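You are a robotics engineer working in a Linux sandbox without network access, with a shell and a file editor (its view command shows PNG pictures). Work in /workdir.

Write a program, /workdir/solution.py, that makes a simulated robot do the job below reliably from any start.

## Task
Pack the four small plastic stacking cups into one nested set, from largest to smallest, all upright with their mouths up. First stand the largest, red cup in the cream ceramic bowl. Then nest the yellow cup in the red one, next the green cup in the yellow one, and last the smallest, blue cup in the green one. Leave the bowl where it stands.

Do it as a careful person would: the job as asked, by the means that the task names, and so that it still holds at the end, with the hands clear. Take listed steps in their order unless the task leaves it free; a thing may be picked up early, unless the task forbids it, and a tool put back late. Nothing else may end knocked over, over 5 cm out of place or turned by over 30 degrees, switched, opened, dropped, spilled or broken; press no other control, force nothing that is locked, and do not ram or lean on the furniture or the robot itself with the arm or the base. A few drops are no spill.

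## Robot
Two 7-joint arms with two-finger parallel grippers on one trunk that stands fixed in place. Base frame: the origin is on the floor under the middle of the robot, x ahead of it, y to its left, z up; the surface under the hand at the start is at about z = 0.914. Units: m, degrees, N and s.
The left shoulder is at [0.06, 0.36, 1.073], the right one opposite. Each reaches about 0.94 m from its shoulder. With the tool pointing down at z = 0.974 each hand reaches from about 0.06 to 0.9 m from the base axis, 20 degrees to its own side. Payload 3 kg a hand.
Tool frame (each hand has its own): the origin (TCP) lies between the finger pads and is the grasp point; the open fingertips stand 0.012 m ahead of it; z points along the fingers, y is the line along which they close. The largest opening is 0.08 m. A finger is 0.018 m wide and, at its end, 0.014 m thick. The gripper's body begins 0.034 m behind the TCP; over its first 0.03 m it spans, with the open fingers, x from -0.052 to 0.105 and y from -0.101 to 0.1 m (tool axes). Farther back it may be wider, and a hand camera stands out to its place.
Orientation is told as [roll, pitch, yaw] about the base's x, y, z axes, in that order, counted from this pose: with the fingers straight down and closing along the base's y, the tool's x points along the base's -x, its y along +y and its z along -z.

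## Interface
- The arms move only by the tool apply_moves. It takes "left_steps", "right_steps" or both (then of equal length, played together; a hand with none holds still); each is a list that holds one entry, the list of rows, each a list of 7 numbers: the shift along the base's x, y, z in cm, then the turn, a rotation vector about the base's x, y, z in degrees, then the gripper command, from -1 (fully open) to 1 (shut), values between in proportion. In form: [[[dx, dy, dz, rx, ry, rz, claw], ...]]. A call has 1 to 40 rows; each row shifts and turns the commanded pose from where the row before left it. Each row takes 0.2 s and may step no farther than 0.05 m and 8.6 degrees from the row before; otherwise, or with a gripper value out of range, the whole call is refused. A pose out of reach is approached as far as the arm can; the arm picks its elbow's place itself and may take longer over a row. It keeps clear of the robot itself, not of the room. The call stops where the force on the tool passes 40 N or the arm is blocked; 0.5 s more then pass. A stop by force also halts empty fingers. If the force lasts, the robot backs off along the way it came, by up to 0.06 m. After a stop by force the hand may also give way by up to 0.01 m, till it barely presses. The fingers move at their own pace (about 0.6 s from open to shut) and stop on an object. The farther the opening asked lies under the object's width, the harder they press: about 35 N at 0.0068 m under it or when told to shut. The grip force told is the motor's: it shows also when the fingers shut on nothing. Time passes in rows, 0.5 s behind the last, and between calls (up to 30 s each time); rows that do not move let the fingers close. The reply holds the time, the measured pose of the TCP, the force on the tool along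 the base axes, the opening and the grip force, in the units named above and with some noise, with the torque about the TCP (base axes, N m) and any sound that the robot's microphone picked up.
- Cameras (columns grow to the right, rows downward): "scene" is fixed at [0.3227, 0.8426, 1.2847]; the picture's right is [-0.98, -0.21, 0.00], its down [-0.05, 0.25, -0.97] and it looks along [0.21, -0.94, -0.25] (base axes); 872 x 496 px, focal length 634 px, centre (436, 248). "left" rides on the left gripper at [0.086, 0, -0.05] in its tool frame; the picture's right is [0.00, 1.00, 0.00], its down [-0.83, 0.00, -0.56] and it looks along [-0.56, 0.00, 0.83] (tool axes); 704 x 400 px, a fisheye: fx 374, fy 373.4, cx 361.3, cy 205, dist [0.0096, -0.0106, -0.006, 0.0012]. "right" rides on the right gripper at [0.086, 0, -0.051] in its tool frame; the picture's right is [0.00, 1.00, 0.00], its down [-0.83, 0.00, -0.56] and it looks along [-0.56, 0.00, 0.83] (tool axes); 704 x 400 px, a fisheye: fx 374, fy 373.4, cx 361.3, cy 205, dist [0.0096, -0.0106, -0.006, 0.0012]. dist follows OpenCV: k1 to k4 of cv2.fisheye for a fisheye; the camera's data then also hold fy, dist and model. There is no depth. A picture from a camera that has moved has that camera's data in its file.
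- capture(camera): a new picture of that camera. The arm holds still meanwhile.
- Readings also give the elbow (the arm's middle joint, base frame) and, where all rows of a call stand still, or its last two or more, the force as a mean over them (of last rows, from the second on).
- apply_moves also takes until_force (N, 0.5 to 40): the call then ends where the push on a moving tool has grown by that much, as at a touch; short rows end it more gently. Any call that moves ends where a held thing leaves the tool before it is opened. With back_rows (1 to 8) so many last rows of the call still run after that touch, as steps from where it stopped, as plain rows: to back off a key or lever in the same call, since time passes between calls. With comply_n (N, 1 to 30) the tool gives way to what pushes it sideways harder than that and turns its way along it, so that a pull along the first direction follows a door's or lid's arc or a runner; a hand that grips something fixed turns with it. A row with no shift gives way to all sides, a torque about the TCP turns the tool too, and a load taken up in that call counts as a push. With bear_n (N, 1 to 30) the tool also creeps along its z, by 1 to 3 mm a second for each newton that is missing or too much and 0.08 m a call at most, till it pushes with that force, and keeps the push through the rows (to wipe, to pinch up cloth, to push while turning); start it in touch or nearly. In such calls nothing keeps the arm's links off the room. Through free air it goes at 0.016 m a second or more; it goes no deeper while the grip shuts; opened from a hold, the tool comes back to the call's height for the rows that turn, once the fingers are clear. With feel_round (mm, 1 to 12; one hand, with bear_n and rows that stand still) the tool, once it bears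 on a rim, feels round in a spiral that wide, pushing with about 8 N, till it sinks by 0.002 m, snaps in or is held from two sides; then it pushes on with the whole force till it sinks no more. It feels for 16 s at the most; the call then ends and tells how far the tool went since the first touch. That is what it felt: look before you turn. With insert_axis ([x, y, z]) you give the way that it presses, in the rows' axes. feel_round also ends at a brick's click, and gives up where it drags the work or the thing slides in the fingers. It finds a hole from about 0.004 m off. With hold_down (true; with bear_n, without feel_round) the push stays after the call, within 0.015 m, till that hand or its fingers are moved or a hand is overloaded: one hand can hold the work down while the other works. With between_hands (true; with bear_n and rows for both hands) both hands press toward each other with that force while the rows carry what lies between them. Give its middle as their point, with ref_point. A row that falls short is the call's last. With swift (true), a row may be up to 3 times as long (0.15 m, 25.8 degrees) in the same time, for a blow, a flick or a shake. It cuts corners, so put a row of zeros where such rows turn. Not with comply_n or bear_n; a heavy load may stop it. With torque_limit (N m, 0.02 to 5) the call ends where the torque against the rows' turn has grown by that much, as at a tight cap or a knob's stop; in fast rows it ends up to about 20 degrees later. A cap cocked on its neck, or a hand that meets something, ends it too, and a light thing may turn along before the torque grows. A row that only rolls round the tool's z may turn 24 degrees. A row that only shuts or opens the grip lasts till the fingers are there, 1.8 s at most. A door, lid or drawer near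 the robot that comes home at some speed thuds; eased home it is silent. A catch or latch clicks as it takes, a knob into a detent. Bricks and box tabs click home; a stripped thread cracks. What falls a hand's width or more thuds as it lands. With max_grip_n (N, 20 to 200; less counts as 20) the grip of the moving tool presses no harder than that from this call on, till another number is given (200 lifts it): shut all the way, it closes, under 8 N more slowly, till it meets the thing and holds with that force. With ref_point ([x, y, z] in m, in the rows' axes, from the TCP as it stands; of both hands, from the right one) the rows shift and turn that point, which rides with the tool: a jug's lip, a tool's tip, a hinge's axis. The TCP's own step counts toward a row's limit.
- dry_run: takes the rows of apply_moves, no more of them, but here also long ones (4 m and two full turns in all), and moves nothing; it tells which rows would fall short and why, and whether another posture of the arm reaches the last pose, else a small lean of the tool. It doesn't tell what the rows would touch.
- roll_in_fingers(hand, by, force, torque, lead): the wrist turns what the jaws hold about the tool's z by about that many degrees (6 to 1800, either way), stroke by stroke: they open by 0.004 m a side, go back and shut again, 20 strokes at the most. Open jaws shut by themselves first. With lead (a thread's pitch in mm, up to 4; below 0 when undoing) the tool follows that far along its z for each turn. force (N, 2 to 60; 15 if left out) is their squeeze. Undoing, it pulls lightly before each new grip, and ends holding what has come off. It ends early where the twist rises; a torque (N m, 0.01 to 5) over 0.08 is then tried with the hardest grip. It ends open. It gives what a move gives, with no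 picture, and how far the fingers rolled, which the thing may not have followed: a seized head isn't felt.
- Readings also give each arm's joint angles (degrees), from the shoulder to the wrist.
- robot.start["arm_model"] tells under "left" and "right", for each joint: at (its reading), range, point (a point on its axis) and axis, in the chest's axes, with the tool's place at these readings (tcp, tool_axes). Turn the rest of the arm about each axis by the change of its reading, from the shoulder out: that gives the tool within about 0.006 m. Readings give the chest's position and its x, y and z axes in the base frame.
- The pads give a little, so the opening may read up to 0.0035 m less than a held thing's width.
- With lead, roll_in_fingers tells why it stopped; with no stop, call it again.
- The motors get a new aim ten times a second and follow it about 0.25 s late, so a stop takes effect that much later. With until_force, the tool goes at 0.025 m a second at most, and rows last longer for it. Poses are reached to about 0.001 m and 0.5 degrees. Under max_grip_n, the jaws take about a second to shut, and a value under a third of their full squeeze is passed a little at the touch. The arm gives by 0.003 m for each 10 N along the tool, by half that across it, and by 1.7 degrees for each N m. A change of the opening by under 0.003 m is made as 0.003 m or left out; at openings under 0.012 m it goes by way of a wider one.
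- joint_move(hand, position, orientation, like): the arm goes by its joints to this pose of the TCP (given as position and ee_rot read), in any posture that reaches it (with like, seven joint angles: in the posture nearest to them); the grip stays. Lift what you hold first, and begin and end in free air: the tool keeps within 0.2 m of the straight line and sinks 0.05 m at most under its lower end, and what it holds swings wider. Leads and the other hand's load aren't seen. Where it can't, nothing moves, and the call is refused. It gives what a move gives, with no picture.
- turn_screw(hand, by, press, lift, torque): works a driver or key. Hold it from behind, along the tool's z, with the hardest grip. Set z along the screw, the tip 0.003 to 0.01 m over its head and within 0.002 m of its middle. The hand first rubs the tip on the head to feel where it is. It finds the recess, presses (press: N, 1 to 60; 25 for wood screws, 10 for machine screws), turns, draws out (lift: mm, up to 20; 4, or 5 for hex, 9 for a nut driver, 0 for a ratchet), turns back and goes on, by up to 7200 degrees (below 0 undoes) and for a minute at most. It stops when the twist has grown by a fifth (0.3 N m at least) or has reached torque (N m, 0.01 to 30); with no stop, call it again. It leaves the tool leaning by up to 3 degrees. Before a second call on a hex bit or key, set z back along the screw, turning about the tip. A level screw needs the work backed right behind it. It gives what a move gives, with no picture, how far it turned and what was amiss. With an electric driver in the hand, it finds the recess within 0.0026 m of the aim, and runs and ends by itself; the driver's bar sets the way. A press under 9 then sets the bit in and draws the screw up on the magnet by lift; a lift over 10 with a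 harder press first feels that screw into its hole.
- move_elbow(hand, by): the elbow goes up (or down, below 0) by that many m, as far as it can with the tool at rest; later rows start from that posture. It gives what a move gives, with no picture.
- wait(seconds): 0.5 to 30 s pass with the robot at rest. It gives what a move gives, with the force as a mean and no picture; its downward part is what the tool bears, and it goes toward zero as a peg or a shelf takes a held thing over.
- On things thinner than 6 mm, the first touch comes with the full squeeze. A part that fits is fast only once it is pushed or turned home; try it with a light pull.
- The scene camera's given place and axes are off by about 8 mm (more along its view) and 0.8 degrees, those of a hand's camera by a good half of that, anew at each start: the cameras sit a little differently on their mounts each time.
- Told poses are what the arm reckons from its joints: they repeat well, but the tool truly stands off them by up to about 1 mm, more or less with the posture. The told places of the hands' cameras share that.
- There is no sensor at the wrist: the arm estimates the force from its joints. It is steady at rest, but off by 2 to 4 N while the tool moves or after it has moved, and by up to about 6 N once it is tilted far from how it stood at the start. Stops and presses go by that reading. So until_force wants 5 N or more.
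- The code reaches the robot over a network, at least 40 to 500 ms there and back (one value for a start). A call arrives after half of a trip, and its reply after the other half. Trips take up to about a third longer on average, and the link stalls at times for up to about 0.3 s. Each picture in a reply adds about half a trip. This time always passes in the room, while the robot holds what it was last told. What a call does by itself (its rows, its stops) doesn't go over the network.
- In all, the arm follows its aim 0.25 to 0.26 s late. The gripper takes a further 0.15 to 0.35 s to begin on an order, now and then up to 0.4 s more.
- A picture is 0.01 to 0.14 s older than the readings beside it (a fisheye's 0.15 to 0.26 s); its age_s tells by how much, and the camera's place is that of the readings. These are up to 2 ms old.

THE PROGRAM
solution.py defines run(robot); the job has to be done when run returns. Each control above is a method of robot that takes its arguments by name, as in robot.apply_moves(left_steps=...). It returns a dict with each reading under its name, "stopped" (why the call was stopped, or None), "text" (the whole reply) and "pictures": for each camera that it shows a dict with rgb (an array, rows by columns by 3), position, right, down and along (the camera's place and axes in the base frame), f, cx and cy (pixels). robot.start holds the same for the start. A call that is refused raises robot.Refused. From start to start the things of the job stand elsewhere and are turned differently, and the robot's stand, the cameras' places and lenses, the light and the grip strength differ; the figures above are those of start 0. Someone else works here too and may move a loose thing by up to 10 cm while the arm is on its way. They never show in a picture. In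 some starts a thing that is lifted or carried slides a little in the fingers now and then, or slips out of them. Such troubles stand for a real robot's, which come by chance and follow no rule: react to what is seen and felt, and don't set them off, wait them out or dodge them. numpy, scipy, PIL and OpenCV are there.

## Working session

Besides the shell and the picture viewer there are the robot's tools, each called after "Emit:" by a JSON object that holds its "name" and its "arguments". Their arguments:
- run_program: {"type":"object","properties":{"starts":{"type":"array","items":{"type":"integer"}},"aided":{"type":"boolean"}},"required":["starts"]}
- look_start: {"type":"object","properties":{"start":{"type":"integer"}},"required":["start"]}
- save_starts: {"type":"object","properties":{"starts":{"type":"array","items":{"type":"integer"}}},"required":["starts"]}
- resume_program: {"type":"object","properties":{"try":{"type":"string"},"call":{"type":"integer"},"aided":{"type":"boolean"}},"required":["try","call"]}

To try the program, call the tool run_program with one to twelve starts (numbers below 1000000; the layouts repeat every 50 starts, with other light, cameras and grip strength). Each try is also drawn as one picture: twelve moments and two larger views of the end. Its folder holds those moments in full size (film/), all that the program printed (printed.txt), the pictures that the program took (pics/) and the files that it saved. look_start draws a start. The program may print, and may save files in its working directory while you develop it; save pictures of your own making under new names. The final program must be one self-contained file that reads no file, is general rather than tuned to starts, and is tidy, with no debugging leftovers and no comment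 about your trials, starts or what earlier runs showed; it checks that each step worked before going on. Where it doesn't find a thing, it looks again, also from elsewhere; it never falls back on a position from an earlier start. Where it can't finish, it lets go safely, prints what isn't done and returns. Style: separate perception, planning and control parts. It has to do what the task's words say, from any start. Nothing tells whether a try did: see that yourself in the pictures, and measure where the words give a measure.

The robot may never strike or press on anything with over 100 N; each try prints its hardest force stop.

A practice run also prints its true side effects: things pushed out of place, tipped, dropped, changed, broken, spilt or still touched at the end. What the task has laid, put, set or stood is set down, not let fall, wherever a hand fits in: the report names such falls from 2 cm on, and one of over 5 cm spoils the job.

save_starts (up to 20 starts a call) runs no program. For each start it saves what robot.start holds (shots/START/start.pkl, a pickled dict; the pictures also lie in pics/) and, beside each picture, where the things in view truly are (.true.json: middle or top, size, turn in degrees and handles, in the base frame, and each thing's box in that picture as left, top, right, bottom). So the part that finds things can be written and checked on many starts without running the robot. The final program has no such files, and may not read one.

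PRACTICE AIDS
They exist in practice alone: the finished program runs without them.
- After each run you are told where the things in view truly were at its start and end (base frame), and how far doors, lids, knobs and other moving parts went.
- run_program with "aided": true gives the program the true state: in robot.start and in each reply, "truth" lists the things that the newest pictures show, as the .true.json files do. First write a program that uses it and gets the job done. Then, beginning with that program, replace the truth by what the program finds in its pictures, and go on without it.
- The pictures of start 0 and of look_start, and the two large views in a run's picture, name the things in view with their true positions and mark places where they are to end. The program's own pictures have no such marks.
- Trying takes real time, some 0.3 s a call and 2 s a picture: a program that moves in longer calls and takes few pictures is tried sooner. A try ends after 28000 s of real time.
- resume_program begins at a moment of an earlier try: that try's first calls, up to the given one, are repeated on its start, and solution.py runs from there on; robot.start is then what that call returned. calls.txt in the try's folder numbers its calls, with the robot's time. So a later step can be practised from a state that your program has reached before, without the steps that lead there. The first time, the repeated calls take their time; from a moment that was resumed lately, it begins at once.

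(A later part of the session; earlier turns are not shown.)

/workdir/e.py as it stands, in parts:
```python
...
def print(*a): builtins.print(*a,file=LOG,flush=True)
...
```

View /workdir/v/a.png

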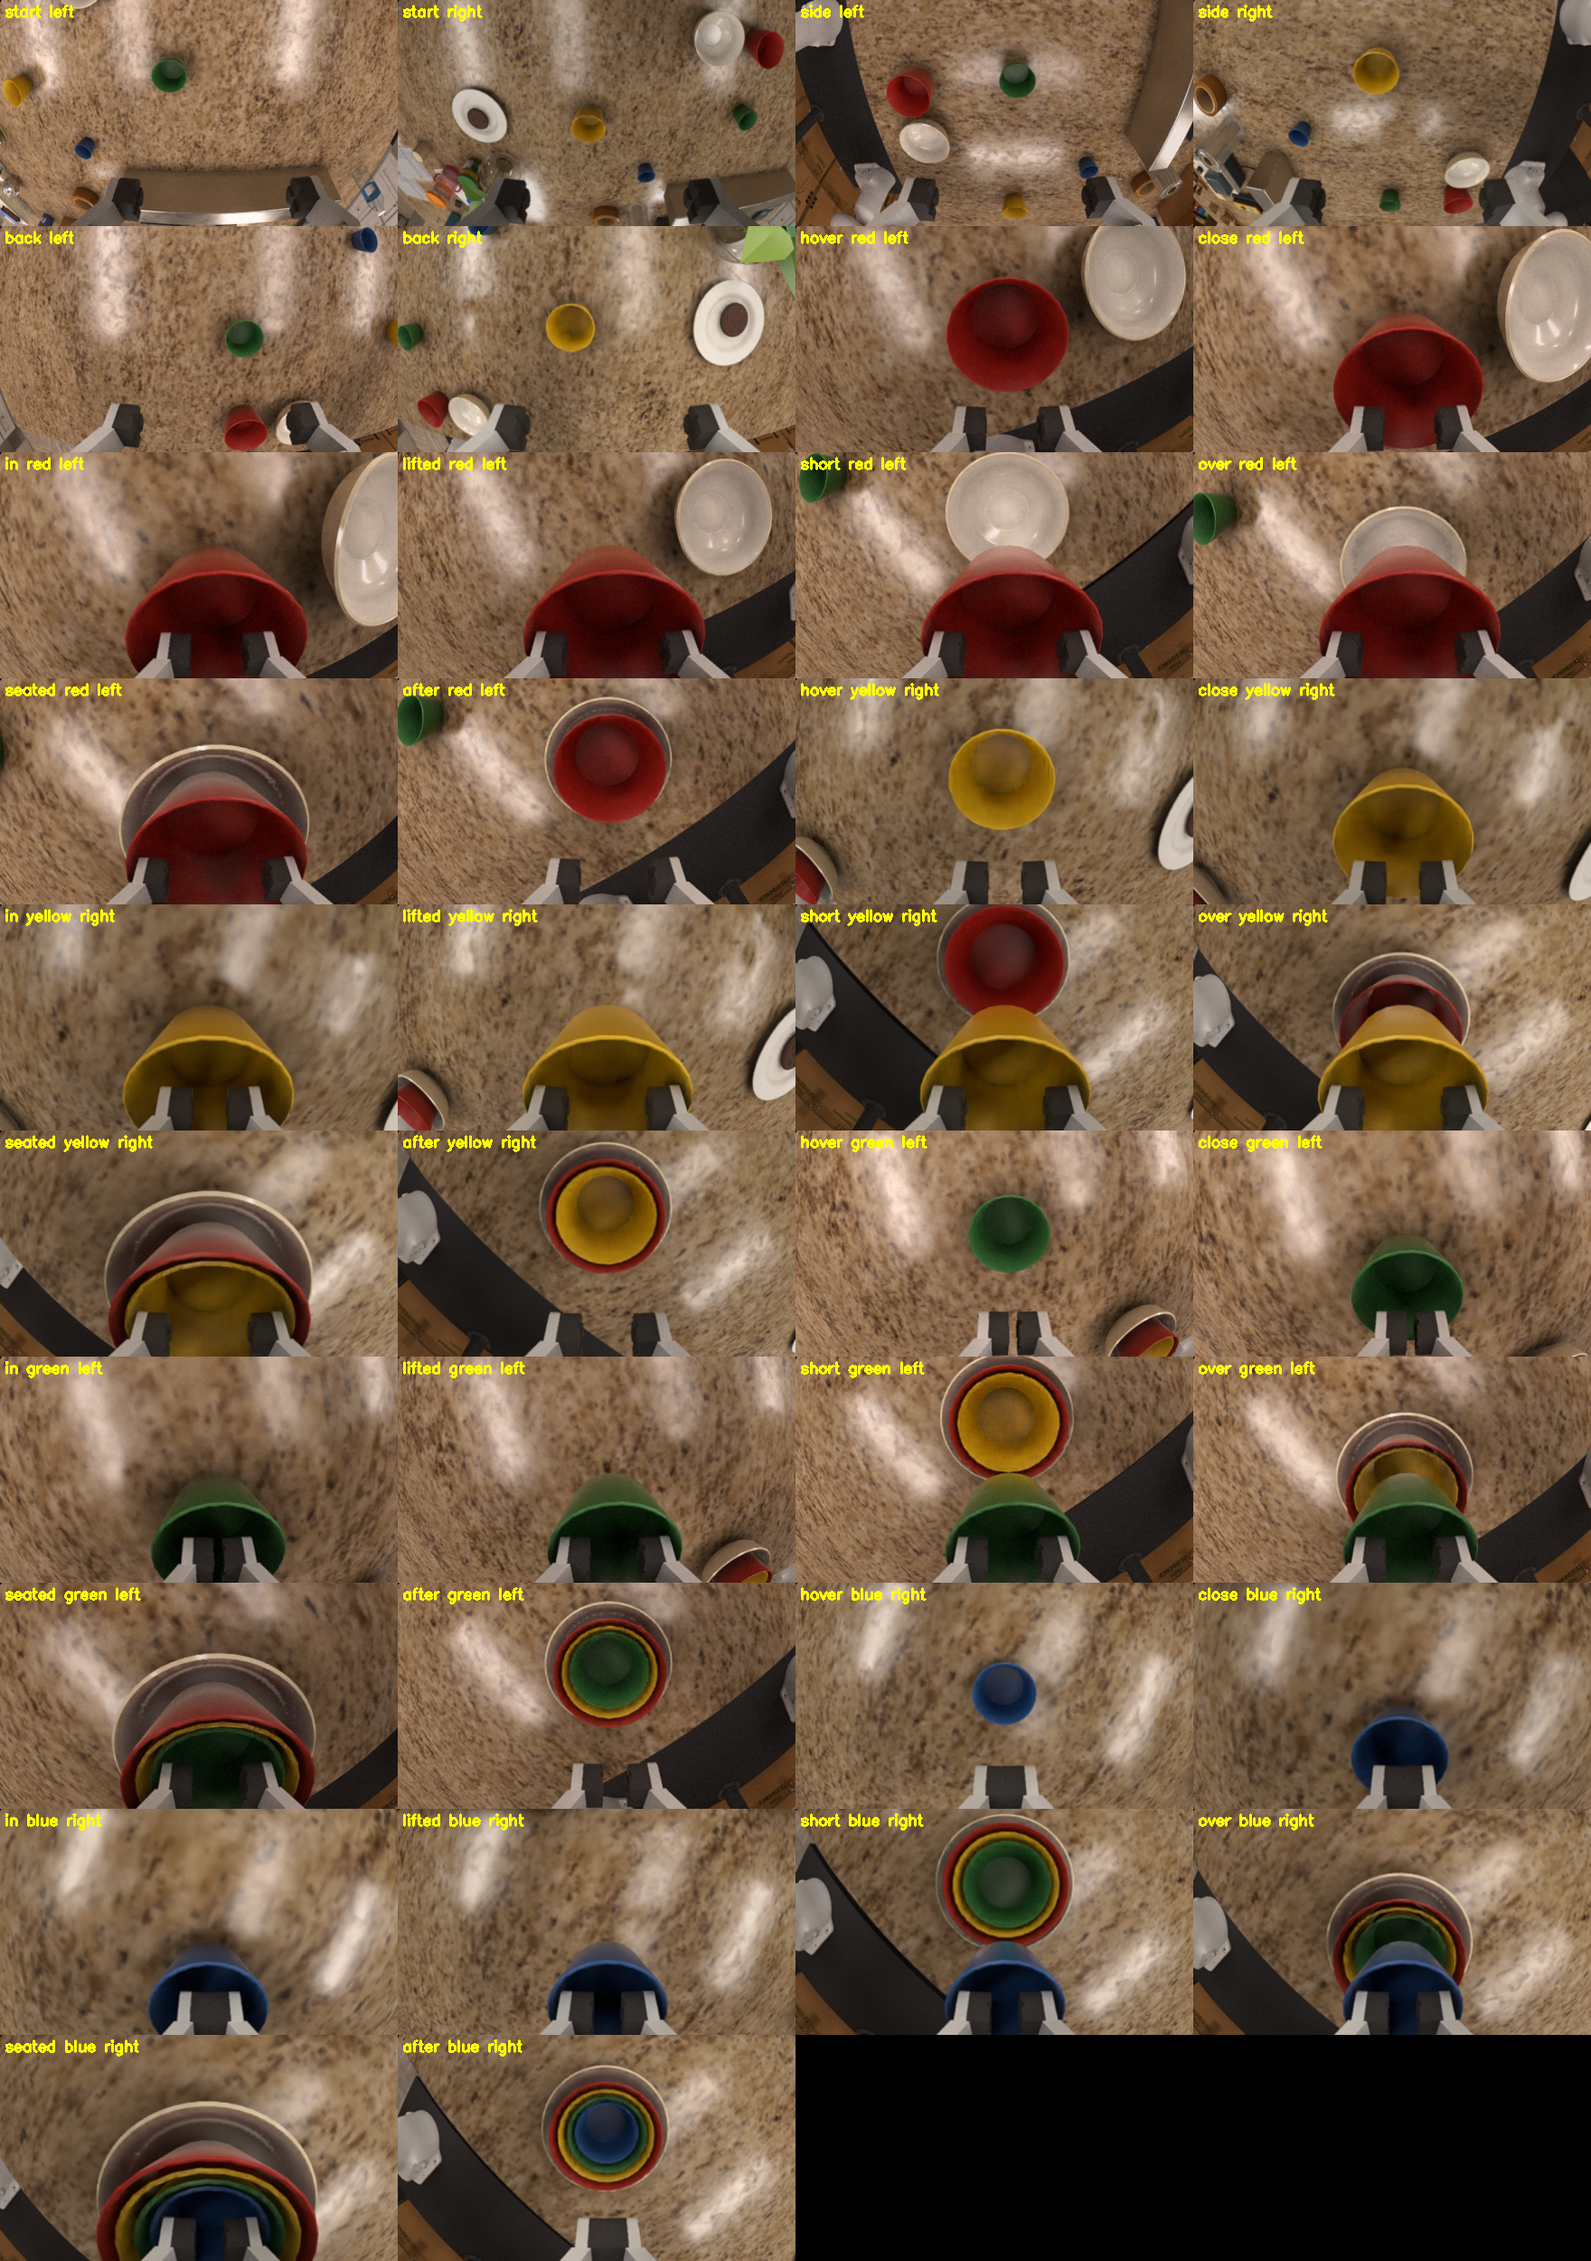

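```bash
cd /workdir && cat > per.py <<'EOF'
import cv2
import numpy as np
from scipy.optimize import least_squares
from scipy.spatial.transform import Rotation

TABLE = 0.914

class View:
    """One fisheye picture with the place it was taken from."""

    def __init__(self, picture, hand, mount=np.zeros(6)):
        self.picture, self.hand = picture, hand
        self.rgb = np.asarray(picture["rgb"])
        self.focal = np.array([picture["f"], picture.get("fy", picture["f"])])
        self.centre = np.array([picture["cx"], picture["cy"]])
        self.dist = np.asarray(picture["dist"], float)
        told = np.column_stack([picture[k] for k in ("right", "down", "along")])
        self.origin = np.asarray(picture["position"]) + told @ mount[:3]
        self.axes = told @ Rotation.from_rotvec(mount[3:]).as_matrix()

    def _bend(self, angle):
        k, a2 = self.dist, angle * angle
        return 1 + a2 * (k[0] + a2 * (k[1] + a2 * (k[2] + a2 * k[3])))

    def project(self, points):
        local = (points - self.origin) @ self.axes
        off = np.maximum(np.hypot(local[..., 0], local[..., 1]), 1e-9)
        angle = np.minimum(np.arctan2(off, local[..., 2]), 1.35)
        return local[..., :2] * (angle * self._bend(angle) / off)[..., None] * self.focal + self.centre

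    def rays(self, pixels):
        flat = (pixels - self.centre) / self.focal
        bent = np.maximum(np.hypot(flat[..., 0], flat[..., 1]), 1e-9)
        angle = bent
        for _ in range(4):
            angle = bent / self._bend(angle)
        local = np.concatenate([flat * (np.sin(angle) / bent)[..., None], np.cos(angle)[..., None]], -1)
        return local @ self.axes.T

    def on_level(self, pixels, z):
        rays = self.rays(pixels)
        return self.origin + rays * ((z - self.origin[2]) / np.minimum(rays[..., 2], -1e-3))[..., None]

    def inside(self, pixels, margin=2):
        height, width = self.rgb.shape[:2]
        u, v = pixels[..., 0], pixels[..., 1]
        return (u > margin) & (u < width - 1 - margin) & (v > margin) & (v < height - 1 - margin)

def sample(image, pixels):
    flat = pixels.astype(np.float32)
    return cv2.remap(image, flat[..., 0], flat[..., 1], cv2.INTER_LINEAR, borderMode=cv2.BORDER_REPLICATE)

def table_matches(views, res=0.001, half=20, search=18, stride=30):
    xs, ys = np.arange(0.2, 1.15, res), np.arange(-0.75, 0.75, res)
    grid = np.stack([*np.meshgrid(xs, ys, indexing="ij"), np.full((len(xs), len(ys)), TABLE)], -1)
    maps=[]
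    for view in views:
        px = view.project(grid)
        grey = np.log(sample(view.rgb.astype(np.float32).mean(2), px) + 8)
        fine = cv2.GaussianBlur(grey, (0, 0), 1.2) - cv2.GaussianBlur(grey, (0, 0), 5)
        far = np.linalg.norm(grid[..., :2] - view.origin[:2], axis=-1) / (view.origin[2] - TABLE)
        good = (view.inside(px) & (px[..., 1] < 300) & (far < 1.1)).astype(np.uint8)
        maps.append((np.clip(fine, -0.15, 0.15), cv2.erode(good, np.ones((2*half+1,)*2, np.uint8))))
    out=[]; wide=half+search
    for a in range(len(views)):
        for b in range(a):
            both = (maps[a][1] & maps[b][1])[wide:-wide:stride, wide:-wide:stride]
            pts=[]
            for i, j in np.argwhere(both) * stride + wide:
                score = cv2.matchTemplate(maps[b][0][i-wide:i+wide+1, j-wide:j+wide+1], maps[a][0][i-half:i+half+1, j-half:j+half+1], cv2.TM_CCOEFF_NORMED)
                k, l = np.unravel_index(score.argmax(), score.shape)
                if score[k, l] < 0.6 or min(k, l) == 0 or max(k, l) == 2*search: continue
                sub = [0.5*(m-p)/min(m-2*score[k,l]+p,-1e-6) for m,p in ((score[k-1,l],score[k+1,l]),(score[k,l-1],score[k,l+1]))]
                pts.append([grid[i,j], grid[i,j]+[(k-search+sub[0])*res,(l-search+sub[1])*res,0]])
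            if pts:
                pts=np.array(pts); out.append((views[a], views[a].project(pts[:,0]), views[b], views[b].project(pts[:,1])))
    return out

def calibrate(views, verbose=False, freez=False):
    matches = table_matches(views)
    def unpack(x): return {"left": x[:6], "right": x[6:12]}
    prior=np.array(([0.004]*3+[0.008]*3)*2+[0.003 if freez else 1e-6])
    def gaps(x):
        m=unpack(x); z=TABLE+x[12]
        return np.concatenate([(View(a.picture,a.hand,m[a.hand]).on_level(pa,z)-View(b.picture,b.hand,m[b.hand]).on_level(pb,z))[:,:2].ravel() for a,pa,b,pb in matches])
    x=np.zeros(13)
    for scale in (0.003,0.0007):
        x=least_squares(lambda x: np.concatenate([gaps(x)/scale,x/prior*0.5]),x,loss='cauchy',x_scale=prior).x
    g=np.linalg.norm(gaps(x).reshape(-1,2),axis=1)
    if verbose: print(len(g),[len(m[1]) for m in matches],'med',np.round(np.median(g)*1e3,2),'inl',(g<0.0015).mean().round(2),'z',round(x[12]*1e3,2))
    return unpack(x)
EOF
cat > ds.py <<'EOF'
import pickle,glob,re
RUNS=sorted(glob.glob('runs/008_*')+glob.glob('runs/009_*'))
def load(r): return pickle.load(open(r+'/data.pkl','rb'))
EOF
cat > t1.py <<'EOF'
from per import *; from ds import *; import time
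M={}
np.set_printoptions(precision=2,suppress=True,linewidth=200)
for r in RUNS:
    d=load(r); V=[View(x['cam'],x['hand']) for x in d[:6]]
    t=time.time(); m=calibrate(V,True); M[r]=m
    print(r,round(time.time()-t,1),*[np.r_[m[h][:3]*1e3,np.degrees(m[h][3:])] for h in m])
pickle.dump(M,open('mounts.pkl','wb'))
EOF
python3 t1.py
```

```text
687 [19, 53, 2, 29, 62, 8, 66, 11, 86, 26, 34, 159, 15, 92, 25] med 0.5 inl 0.98 z 0.0
runs/008_start13 2.0 [ 1.69 -1.16  3.28  0.45 -0.48  0.15] [-2.15  3.72  4.02  0.73  0.09 -0.46]
1026 [27, 104, 38, 12, 111, 11, 155, 44, 103, 38, 28, 165, 39, 101, 50] med 0.41 inl 0.95 z -0.0
runs/008_start19 2.0 [-2.41  0.65  7.34 -0.07  0.04  0.04] [-2.75  1.7  -2.35 -0.22 -0.24 -0.02]
1069 [49, 102, 38, 29, 115, 16, 140, 66, 80, 47, 36, 159, 40, 103, 49] med 0.49 inl 0.98 z 0.0
runs/008_start20 2.0 [ 1.9   1.68  0.38 -0.1   0.14 -0.1 ] [ 2.41 -0.11 -1.14 -0.08 -0.21  0.46]
1194 [62, 109, 50, 38, 135, 14, 193, 66, 89, 44, 56, 155, 40, 92, 51] med 0.63 inl 0.96 z -0.0
runs/009_start12 2.1 [-6.87  0.21 -3.68  0.58  0.45 -0.45] [-0.52 -0.23  3.67 -0.36 -0.58 -0.11]
1025 [33, 118, 29, 44, 106, 13, 154, 40, 92, 35, 39, 141, 34, 103, 44] med 0.36 inl 0.97 z -0.0
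runs/009_start14 1.9 [ 4.51  2.12 -3.19  0.26 -0.2   0.16] [-4.48  1.42  1.29  0.17 -0.19  0.34]
895 [43, 77, 27, 35, 115, 8, 112, 22, 94, 21, 36, 168, 24, 89, 24] med 0.42 inl 0.96 z -0.0
runs/009_start15 2.1 [-0.92  3.33 -0.59  0.3   0.16  0.23] [ 2.39  6.3   8.08  0.21 -0.06  0.33]
768 [14, 49, 45, 80, 11, 73, 70, 89, 41, 120, 40, 84, 52] med 0.37 inl 0.94 z -0.0
runs/009_start16 1.8 [ 2.32 -2.12  4.36 -0.24  0.32 -0.2 ] [ 2.32 -1.28 -3.44  0.21  0.17 -0.62]
1141 [88, 106, 20, 73, 120, 10, 152, 24, 98, 28, 87, 179, 21, 102, 33] med 0.59 inl 0.97 z 0.0
runs/009_start17 2.2 [-2.64  3.81 11.97  0.03  0.23 -0.02] [ 1.83 -5.15  3.63 -0.55 -0.22 -0.21]
844 [44, 108, 28, 10, 59, 7, 146, 41, 108, 24, 27, 93, 32, 77, 40] med 0.47 inl 0.96 z -0.0
runs/009_start18 2.0 [-0.3  -1.73 -1.76 -0.34  0.07  0.19] [-2.37 -0.45  0.17  0.16  0.44 -0.62]
722 [9, 88, 6, 10, 69, 3, 133, 14, 90, 20, 25, 121, 24, 79, 31] med 0.48 inl 0.93 z -0.0
runs/009_start21 1.7 [-5.46  0.72 -5.67 -0.23  0.35  0.16] [-0.33 -2.17  6.37  0.28  0.43 -0.12]
897 [72, 101, 12, 30, 104, 9, 146, 24, 104, 24, 71, 66, 31, 69, 34] med 0.63 inl 0.91 z -0.0
runs/009_start22 2.0 [-1.42  0.43 -4.64 -0.12 -0.39  0.16] [ 5.3   3.07  5.82 -0.6  -0.19 -0.18]
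1063 [43, 100, 53, 33, 127, 20, 161, 50, 85, 48, 49, 102, 39, 103, 50] med 0.74 inl 0.92 z -0.0
runs/009_start23 2.3 [ 0.65  2.64 -2.02  0.13 -0.37 -0.04] [ 3.42 -0.38  1.96 -0.56  0.5   0.54]
695 [4, 81, 10, 60, 10, 115, 8, 91, 25, 23, 109, 35, 86, 38] med 0.53 inl 0.97 z 0.0
runs/009_start24 2.0 [ 5.67 -2.12  0.77 -0.1   0.19  0.33] [-1.7  -1.88  0.31 -0.41  0.14  0.57]
825 [15, 99, 1, 28, 55, 17, 146, 1, 103, 21, 51, 129, 38, 78, 43] med 0.65 inl 0.83 z 0.0
runs/009_start5 2.1 [-1.44 -2.12 -0.25 -0.42  0.03  0.11] [ 0.47  0.73 -6.15  0.18  0.37  0.21]
909 [24, 91, 16, 25, 103, 9, 154, 35, 82, 34, 34, 135, 31, 96, 40] med 0.45 inl 0.96 z 0.0
runs/009_start9 2.0 [-0.26  2.89 -2.46 -0.42  0.09  0.24] [-1.69  1.17  1.2  -0.37 -0.11  0.65]
```

```bash
cd /workdir && cat > t2.py <<'EOF'
from per import *; from ds import *; import sys
M=pickle.load(open('mounts.pkl','rb'))
r=sys.argv[1]; d=load(r)
RIM={'red':.044,'yellow':.038,'green':.032,'blue':.026,'bowl':.0585}
BASE={'red':.033,'yellow':.028,'green':.023,'blue':.018,'bowl':.03}
T=[]
a=np.linspace(0,2*np.pi,60)
for x in d:
    if not any(x['tag']==k for k in sys.argv[2:]): continue
    v=View(x['cam'],x['hand'],M[r][x['hand']]); im=cv2.resize(v.rgb,None,fx=2,fy=2,interpolation=cv2.INTER_CUBIC)
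    for n,t in x['truth'].items():
        for rad,z in ((RIM[n],t['foot_top_z'][1]),(BASE[n],t['foot_top_z'][0])):
            P=np.stack([t['centre'][0]+rad*np.cos(a),t['centre'][1]+rad*np.sin(a),z+0*a],-1)
            for u in v.project(P): cv2.circle(im,(int((u[0]*2+.5)*8),int((u[1]*2+.5)*8)),8,(0,255,255),-1,cv2.LINE_AA,3)
    T.append(im[:,304:1104,::-1])
while len(T)%2: T.append(T[0]*0)
cv2.imwrite('v/a.png',np.vstack([np.hstack(T[i:i+2]) for i in range(0,len(T),2)]))
EOF
python3 t2.py runs/009_start17 'hover red' 'close yellow' 'short red' 'after blue'
```

```text
(no output)
```

View /workdir/v/a.png

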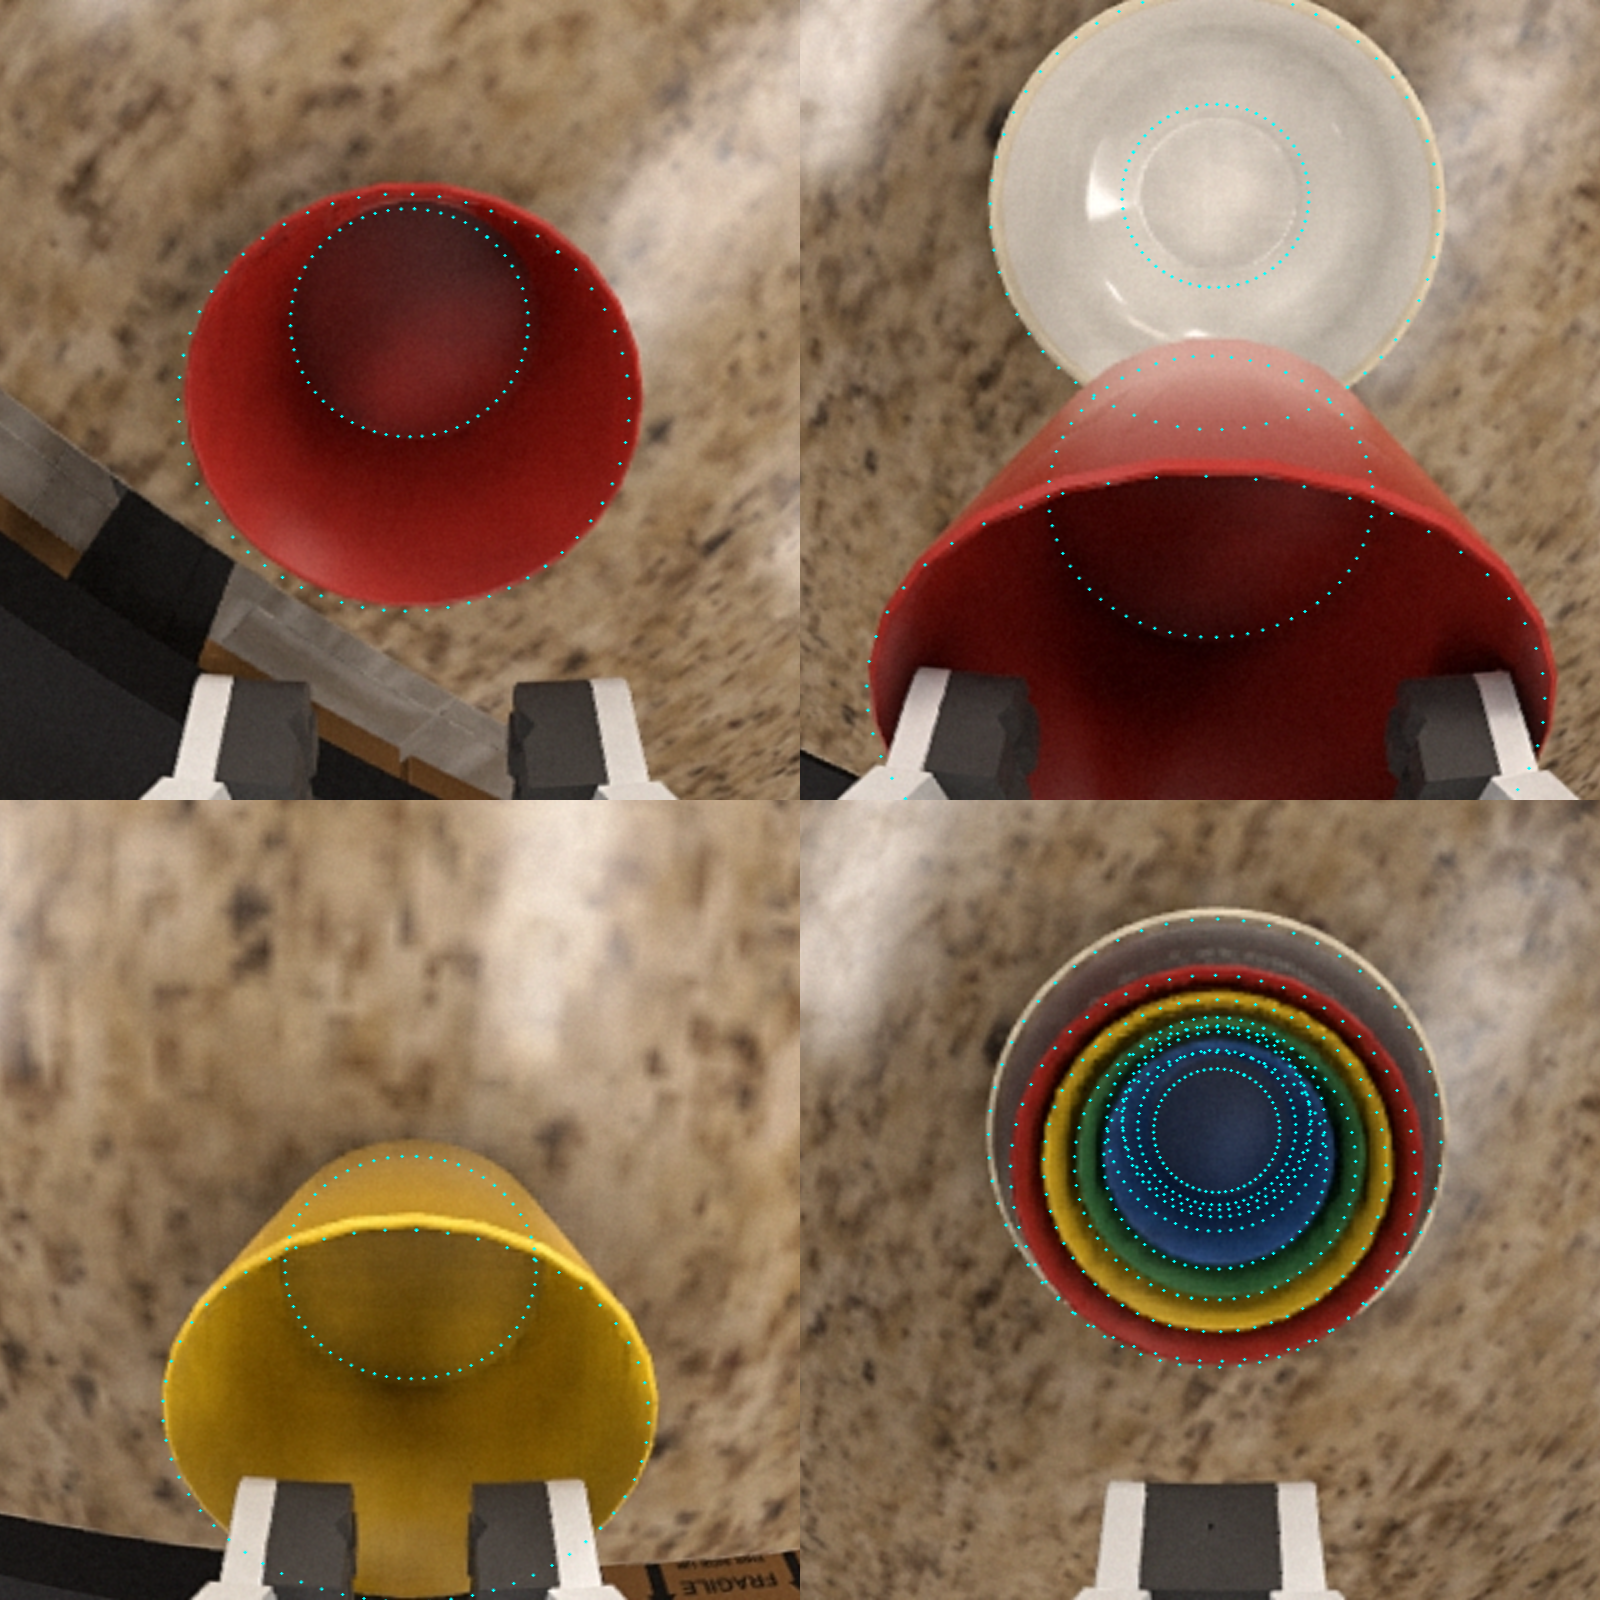

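```bash
cd /workdir && cat > t3.py <<'EOF'
from per import *; from ds import *; import sys
M=pickle.load(open('mounts.pkl','rb'))
RIM={'red':.044,'yellow':.038,'green':.032,'blue':.026,'bowl':.0585}
a=np.linspace(0,2*np.pi,60)
S={k:[] for k in [*RIM,'table']}
def chroma(rgb):
    f=cv2.GaussianBlur(rgb.astype(np.float32),(0,0),1.0)+6
    l=np.log(f); return np.stack([l[...,0]-l[...,1],l[...,1]-l[...,2],l.mean(2)],-1)
for r in RUNS:
  d=load(r)
  for x in d:
    if x['tag'].split()[0] not in('start','side','back','hover','close'): continue
    v=View(x['cam'],x['hand'],M[r][x['hand']]); c=chroma(v.rgb)
    if x['tag']=='start': 
        med=np.median(c[:300].reshape(-1,3),0); print(r,x['hand'],med.round(2)); d_=globals().setdefault('MED',{}); d_[x['hand']]=med
    c=c-MED[x['hand']]
    if x['tag']=='start': S['table'].append(c[20:280,150:550].reshape(-1,3)[::50])
    for n,t in x['truth'].items():
        if ' ' in x['tag'] and n not in x['tag']: continue
        P=np.stack([t['centre'][0]+(RIM[n]-.003)*np.cos(a),t['centre'][1]+(RIM[n]-.003)*np.sin(a),t['foot_top_z'][1]+0*a],-1)
        m=np.zeros(c.shape[:2],np.uint8); cv2.fillPoly(m,[v.project(P).astype(np.int32)],1); m[310:]=0
        p=c[m>0]
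        if len(p)>100: S[n].append(p[np.random.randint(len(p),size=300)])
im=np.zeros((900,1600,3),np.uint8)
COL={'red':(0,0,255),'yellow':(0,255,255),'green':(0,255,0),'blue':(255,100,0),'bowl':(255,255,255),'table':(100,100,160)}
for n in ['red','yellow','green','blue','bowl','table']:
    p=np.concatenate(S[n]); print(n,np.percentile(p,[2,10,50,90,98],axis=0).round(2).T.tolist())
    u=np.clip((p[:,0]*200+400).astype(int),0,799); w=np.clip((600-p[:,1]*200).astype(int),0,899); im[w,u]=COL[n]
    u=np.clip((p[:,2]*200+1200).astype(int),800,1599); im[w,u]=COL[n]
cv2.imwrite('v/a.png',im)
EOF
python3 t3.py
```

```text
runs/008_start13 left [0.17 0.22 5.08]
runs/008_start13 right [0.14 0.21 4.79]
runs/008_start19 left [0.17 0.24 4.87]
runs/008_start19 right [0.2  0.27 4.89]
runs/008_start20 left [0.17 0.23 4.86]
runs/008_start20 right [0.16 0.24 4.93]
runs/009_start12 left [0.24 0.29 4.81]
runs/009_start12 right [0.21 0.29 4.63]
runs/009_start14 left [0.13 0.15 5.13]
runs/009_start14 right [0.12 0.19 4.9 ]
runs/009_start15 left [0.2  0.27 4.9 ]
runs/009_start15 right [0.1  0.22 4.79]
runs/009_start16 left [0.18 0.26 4.81]
runs/009_start16 right [0.19 0.26 4.92]
runs/009_start17 left [0.17 0.25 5.03]
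runs/009_start17 right [0.17 0.25 5.01]
runs/009_start18 left [0.13 0.25 4.65]
runs/009_start18 right [0.13 0.21 4.81]
runs/009_start21 left [0.16 0.25 4.81]
runs/009_start21 right [0.16 0.26 4.78]
runs/009_start22 left [0.18 0.23 4.92]
runs/009_start22 right [0.18 0.21 4.87]
runs/009_start23 left [0.17 0.26 4.81]
runs/009_start23 right [0.14 0.22 4.94]
runs/009_start24 left [0.14 0.27 4.87]
runs/009_start24 right [0.15 0.22 4.72]
runs/009_start5 left [0.16 0.25 4.77]
runs/009_start5 right [0.16 0.31 4.9 ]
runs/009_start9 left [0.18 0.23 5.02]
runs/009_start9 right [0.12 0.19 5.08]
red [[0.47, 0.76, 1.27, 1.53, 1.67], [-0.2, -0.16, -0.02, 0.07, 0.12], [-2.06, -1.79, -1.26, -0.76, -0.46]]
yellow [[0.04, 0.08, 0.13, 0.19, 0.23], [0.18, 0.53, 1.52, 2.03, 2.2], [-1.33, -1.12, -0.62, -0.25, -0.05]]
green [[-0.99, -0.92, -0.79, -0.49, -0.33], [-0.04, 0.12, 0.38, 0.5, 0.58], [-1.89, -1.57, -1.09, -0.67, -0.43]]
blue [[-0.94, -0.88, -0.72, -0.37, -0.24], [-0.9, -0.83, -0.75, -0.58, -0.44], [-1.9, -1.58, -1.09, -0.62, -0.36]]
bowl [[-0.17, -0.14, -0.12, -0.1, -0.1], [-0.22, -0.19, -0.17, -0.14, -0.12], [0.1, 0.21, 0.42, 0.58, 0.68]]
table [[-0.14, -0.08, 0.0, 0.06, 0.58], [-0.19, -0.14, 0.01, 0.07, 0.35], [-1.1, -0.41, -0.01, 0.31, 0.51]]
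```

View /workdir/v/a.png

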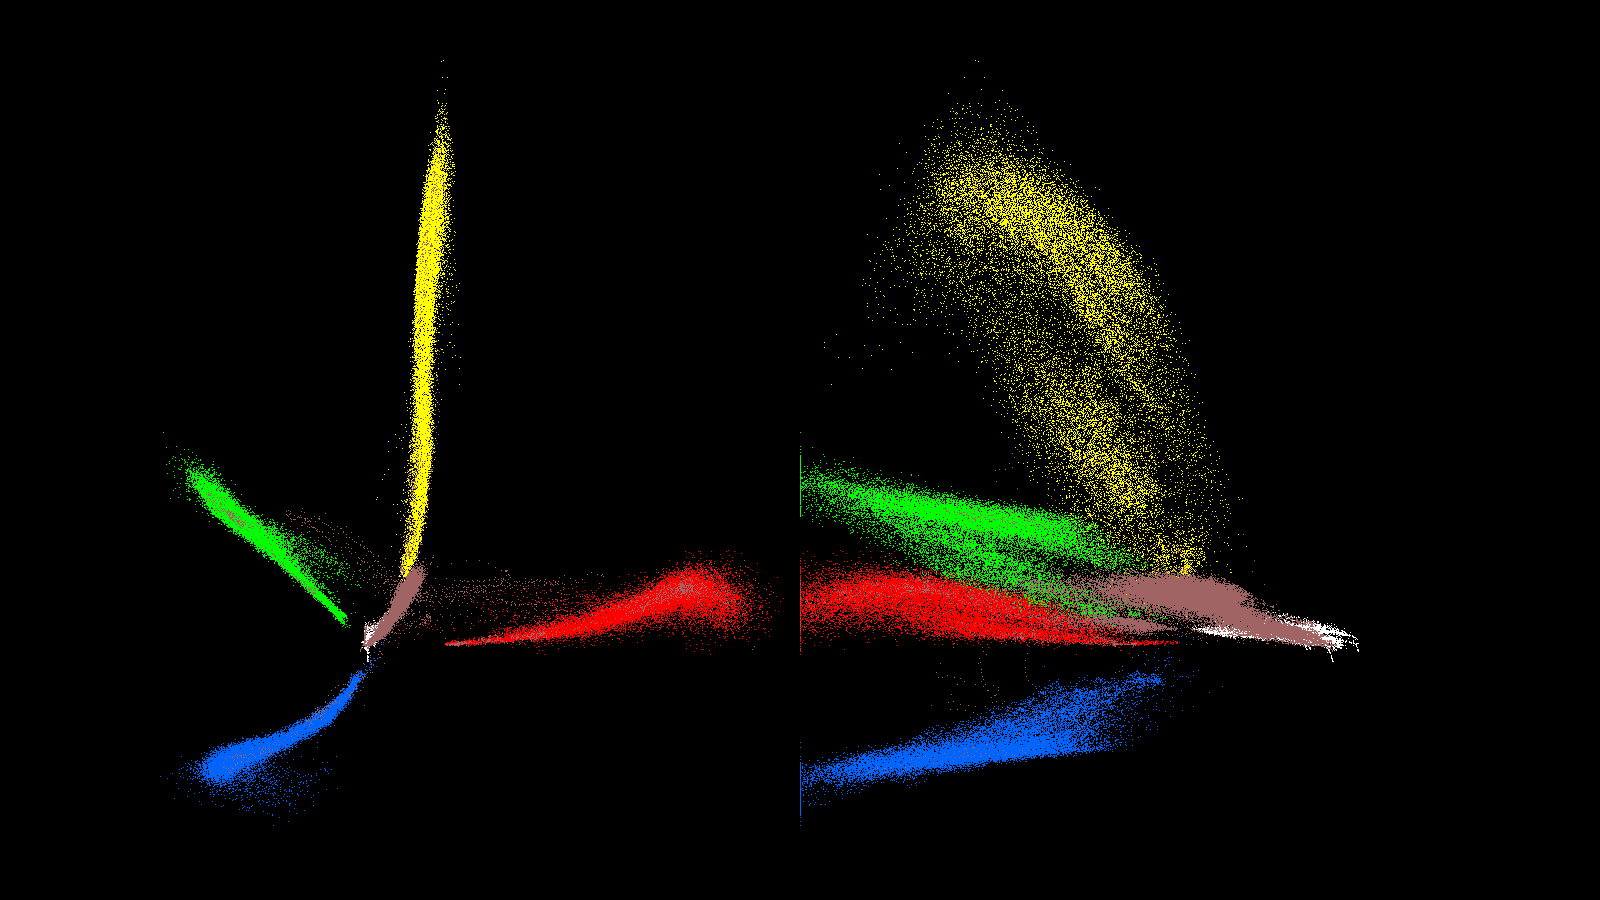

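```bash
cd /workdir && python3 - <<'EOF'
s=open('per.py').read()
s+='''

from collections import namedtuple
UP=np.array([0.,0,1])
Shape = namedtuple("Shape", "rim base height")
SHAPES = {"red": Shape(0.044, 0.0345, 0.068), "yellow": Shape(0.038, 0.030, 0.059),
          "green": Shape(0.032, 0.025, 0.050), "blue": Shape(0.026, 0.020, 0.041), "bowl": Shape(0.059,0.03,0.051)}

def unit(v): return v/np.linalg.norm(v)

def frame(axis):
    side=unit(np.cross([0,1,0] if abs(axis[1])<0.8 else [1,0,0],axis))
    return np.column_stack([side,np.cross(axis,side),axis])

def tones(rgb):
    logs=np.log(cv2.GaussianBlur(rgb.astype(np.float32),(0,0),0.8)+6)
    return np.stack([logs[...,0]-logs[...,1],logs[...,1]-logs[...,2],logs.mean(2)],-1)

def ramp(x,a,b): return np.clip((x-a)/(b-a),0,1)

def likeness(tone,name):
    warm,gold,light=tone[...,0],tone[...,1],tone[...,2]
    if name=='red': return ramp(warm,0.15,0.65)*ramp(gold-0.2*warm,0.3,0.1)
    if name=='yellow': return ramp(gold,0.2,0.8)*ramp(warm,0.42,0.3)*ramp(warm,-0.25,-0.1)
    if name=='green': return ramp(warm,-0.15,-0.5)*ramp(gold+0.4*warm,-0.45,-0.25)
    if name=='blue': return ramp(gold,-0.25,-0.55)*ramp(warm,-0.05,-0.25)
    return ramp(gold,-0.02,-0.12)*ramp(light,-0.15,0.15)*ramp(abs(warm+0.12),0.2,0.1)

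def outline(view,shape,foot,axis,count=96):
    turn=np.linspace(0,2*np.pi,48,endpoint=False)
    ring=np.column_stack([np.cos(turn),np.sin(turn),0*turn])@frame(axis).T
    points=np.vstack([foot+shape.base*ring,foot+shape.height*axis+shape.rim*ring])
    seen=(points-view.origin)@frame(unit(points.mean(0)-view.origin))
    flat=seen[:,:2]/np.maximum(seen[:,2:],1e-3)
    hull=cv2.convexHull(flat.astype(np.float32),returnPoints=False).ravel()
    hull=np.append(hull,hull[0])
    way=np.append(0,np.cumsum(np.linalg.norm(np.diff(flat[hull],axis=0),axis=1)))
    even=np.linspace(0,way[-1],count,endpoint=False)
    return np.column_stack([np.interp(even,way,points[hull,k]) for k in range(3)])

def edges(view,image,free,points,reach,least=0.3):
    px=view.project(points)
    along=np.roll(px,-1,0)-np.roll(px,1,0)
    normal=np.column_stack([along[:,1],-along[:,0]]); normal/=np.maximum(np.linalg.norm(normal,axis=1,keepdims=True),1e-6)
    normal*=np.sign(np.sum(normal*(px-px.mean(0))))
    steps=np.arange(-reach-3,reach+3.1,0.5)
    probes=px[:,None]+steps[None,:,None]*normal[:,None]
    profile=sample(image,probes)
    kernel=np.r_[np.ones(6),0,-np.ones(6)].astype(np.float32)/6
    drop=cv2.filter2D(profile,-1,kernel[None])[:,6:-6]
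    drop=cv2.GaussianBlur(drop,(5,1),1.0)
    best=drop.argmax(1); rows=np.arange(len(px))
    spot=probes[rows,best+6]
    usable=view.inside(px,4)&(sample(free,px[:,None])[:,0]>0)
    found=usable&view.inside(spot,4)&(sample(free,spot[:,None])[:,0]>0)&(drop[rows,best]>least)
    return spot,normal,found,usable
'''
open('per.py','w').write(s)
EOF
cat > t4.py <<'EOF'
from per import *; from ds import *; import sys
M=pickle.load(open('mounts.pkl','rb'))
OUT={}
for r in RUNS:
  d=load(r); MED={}
  for x in d:
    if x['tag']=='start': MED[x['hand']]=np.median(tones(x['cam']['rgb'])[:300].reshape(-1,3),0)
    k=x['tag'].split()
    if k[0] not in('hover','close','in','after'): continue
    n=k[1]; t=x['truth'][n]
    v=View(x['cam'],x['hand'],M[r][x['hand']]); im=likeness(tones(v.rgb)-MED[x['hand']],n).astype(np.float32)
    free=np.ones(im.shape,np.uint8); free[315:]=0
    foot=np.array([*t['centre'][:2],t['foot_top_z'][0]]); sh=SHAPES[n]
    p=np.array([0,0,sh.rim,sh.base])
    for reach in (12,6,4):
        pts=outline(v,Shape(p[2],p[3],sh.height),foot+[p[0],p[1],0],UP)
        spot,nor,f,u=edges(v,im,free,pts,reach)
        loc=pts-foot-[p[0],p[1],0]; fr=loc[:,2]/sh.height; dirs=loc[:,:2]/np.linalg.norm(loc[:,:2],axis=1)[:,None]
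        p0=p.copy()
        def res(q):
            P=pts.copy(); P[:,:2]+=q[:2]-p0[:2]+dirs*((q[2]-p0[2])*fr+(q[3]-p0[3])*(1-fr))[:,None]
            return np.r_[((v.project(P)-spot)*nor).sum(1)[f],(q[3]-sh.base)*100]
        p=least_squares(res,p,loss='cauchy',x_scale=0.001).x
    OUT.setdefault(x['tag'],[]).append(np.r_[p*1e3,f.sum()/max(u.sum(),1),np.median(abs(res(p)))])
np.set_printoptions(precision=2,suppress=True,linewidth=200)
for k in sorted(OUT):
    a=np.array(OUT[k]); print(k.ljust(13),'med',np.median(a,0),'std',a.std(0),'max',abs(a[:,:2]).max(0))
EOF
python3 t4.py
```

```text
after blue    med [ 0.63 -1.09 27.28 20.    1.    0.05] std [1.4  1.09 0.17 0.   0.   0.19] max [2.62 2.32]
after green   med [-0.64 -0.15 32.96 25.    1.    0.41] std [0.9  0.61 0.22 0.   0.   0.21] max [1.67 1.28]
after red     med [-0.75 -0.36 44.93 34.5   1.    0.47] std [1.16 0.82 0.52 0.   0.   0.09] max [2.67 1.87]
after yellow  med [-0.11 -0.92 39.2  30.    1.    0.04] std [1.58 0.88 0.37 0.   0.   0.1 ] max [3.04 2.86]
close blue    med [-0.04 -0.67 26.77 14.32  0.75  0.36] std [1.25 1.13 0.3  2.15 0.14 0.14] max [3.55 2.79]
close green   med [ 0.05 -0.04 32.63 16.92  0.84  0.27] std [3.71 2.64 3.22 4.34 0.12 0.13] max [14.63 10.37]
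close red     med [-0.49 -0.16 44.93 35.    0.88  0.41] std [1.45 1.03 0.57 2.29 0.1  0.13] max [4.27 2.65]
close yellow  med [-0.42 -0.77 39.04 30.62  0.84  0.45] std [1.62 2.27 0.63 0.73 0.1  0.08] max [3.07 7.96]
hover blue    med [-0.13 -0.56 26.83 20.    1.    0.02] std [1.15 1.16 0.3  0.39 0.   0.02] max [2.17 2.76]
hover green   med [-0.27  0.3  32.77 25.    1.    0.02] std [0.74 0.62 0.37 0.01 0.   0.01] max [1.41 1.31]
hover red     med [ 0.17 -0.37 44.83 34.5   1.    0.08] std [2.82 1.79 0.42 0.15 0.04 0.2 ] max [11.09  6.51]
hover yellow  med [-0.22 -1.04 38.98 30.    1.    0.47] std [ 3.    2.92 50.23  0.    0.23  0.17] max [11.4  12.88]
in blue       med [-0.76 -0.94 26.74 18.29  0.41  0.28] std [3.95 1.88 3.4  2.49 0.23 0.17] max [10.06  5.21]
in green      med [ 0.11 -0.59 32.48 22.33  0.49  0.3 ] std [2.13 0.64 1.15 4.62 0.24 0.16] max [6.32 1.65]
in red        med [-0.17 -0.57 44.99 35.56  0.72  0.46] std [1.16 0.97 0.63 0.7  0.1  0.08] max [2.81 2.81]
in yellow     med [-1.51 -1.15 39.58 31.44  0.77  0.46] std [1.4  1.11 0.57 0.6  0.15 0.07] max [3.36 2.87]
```

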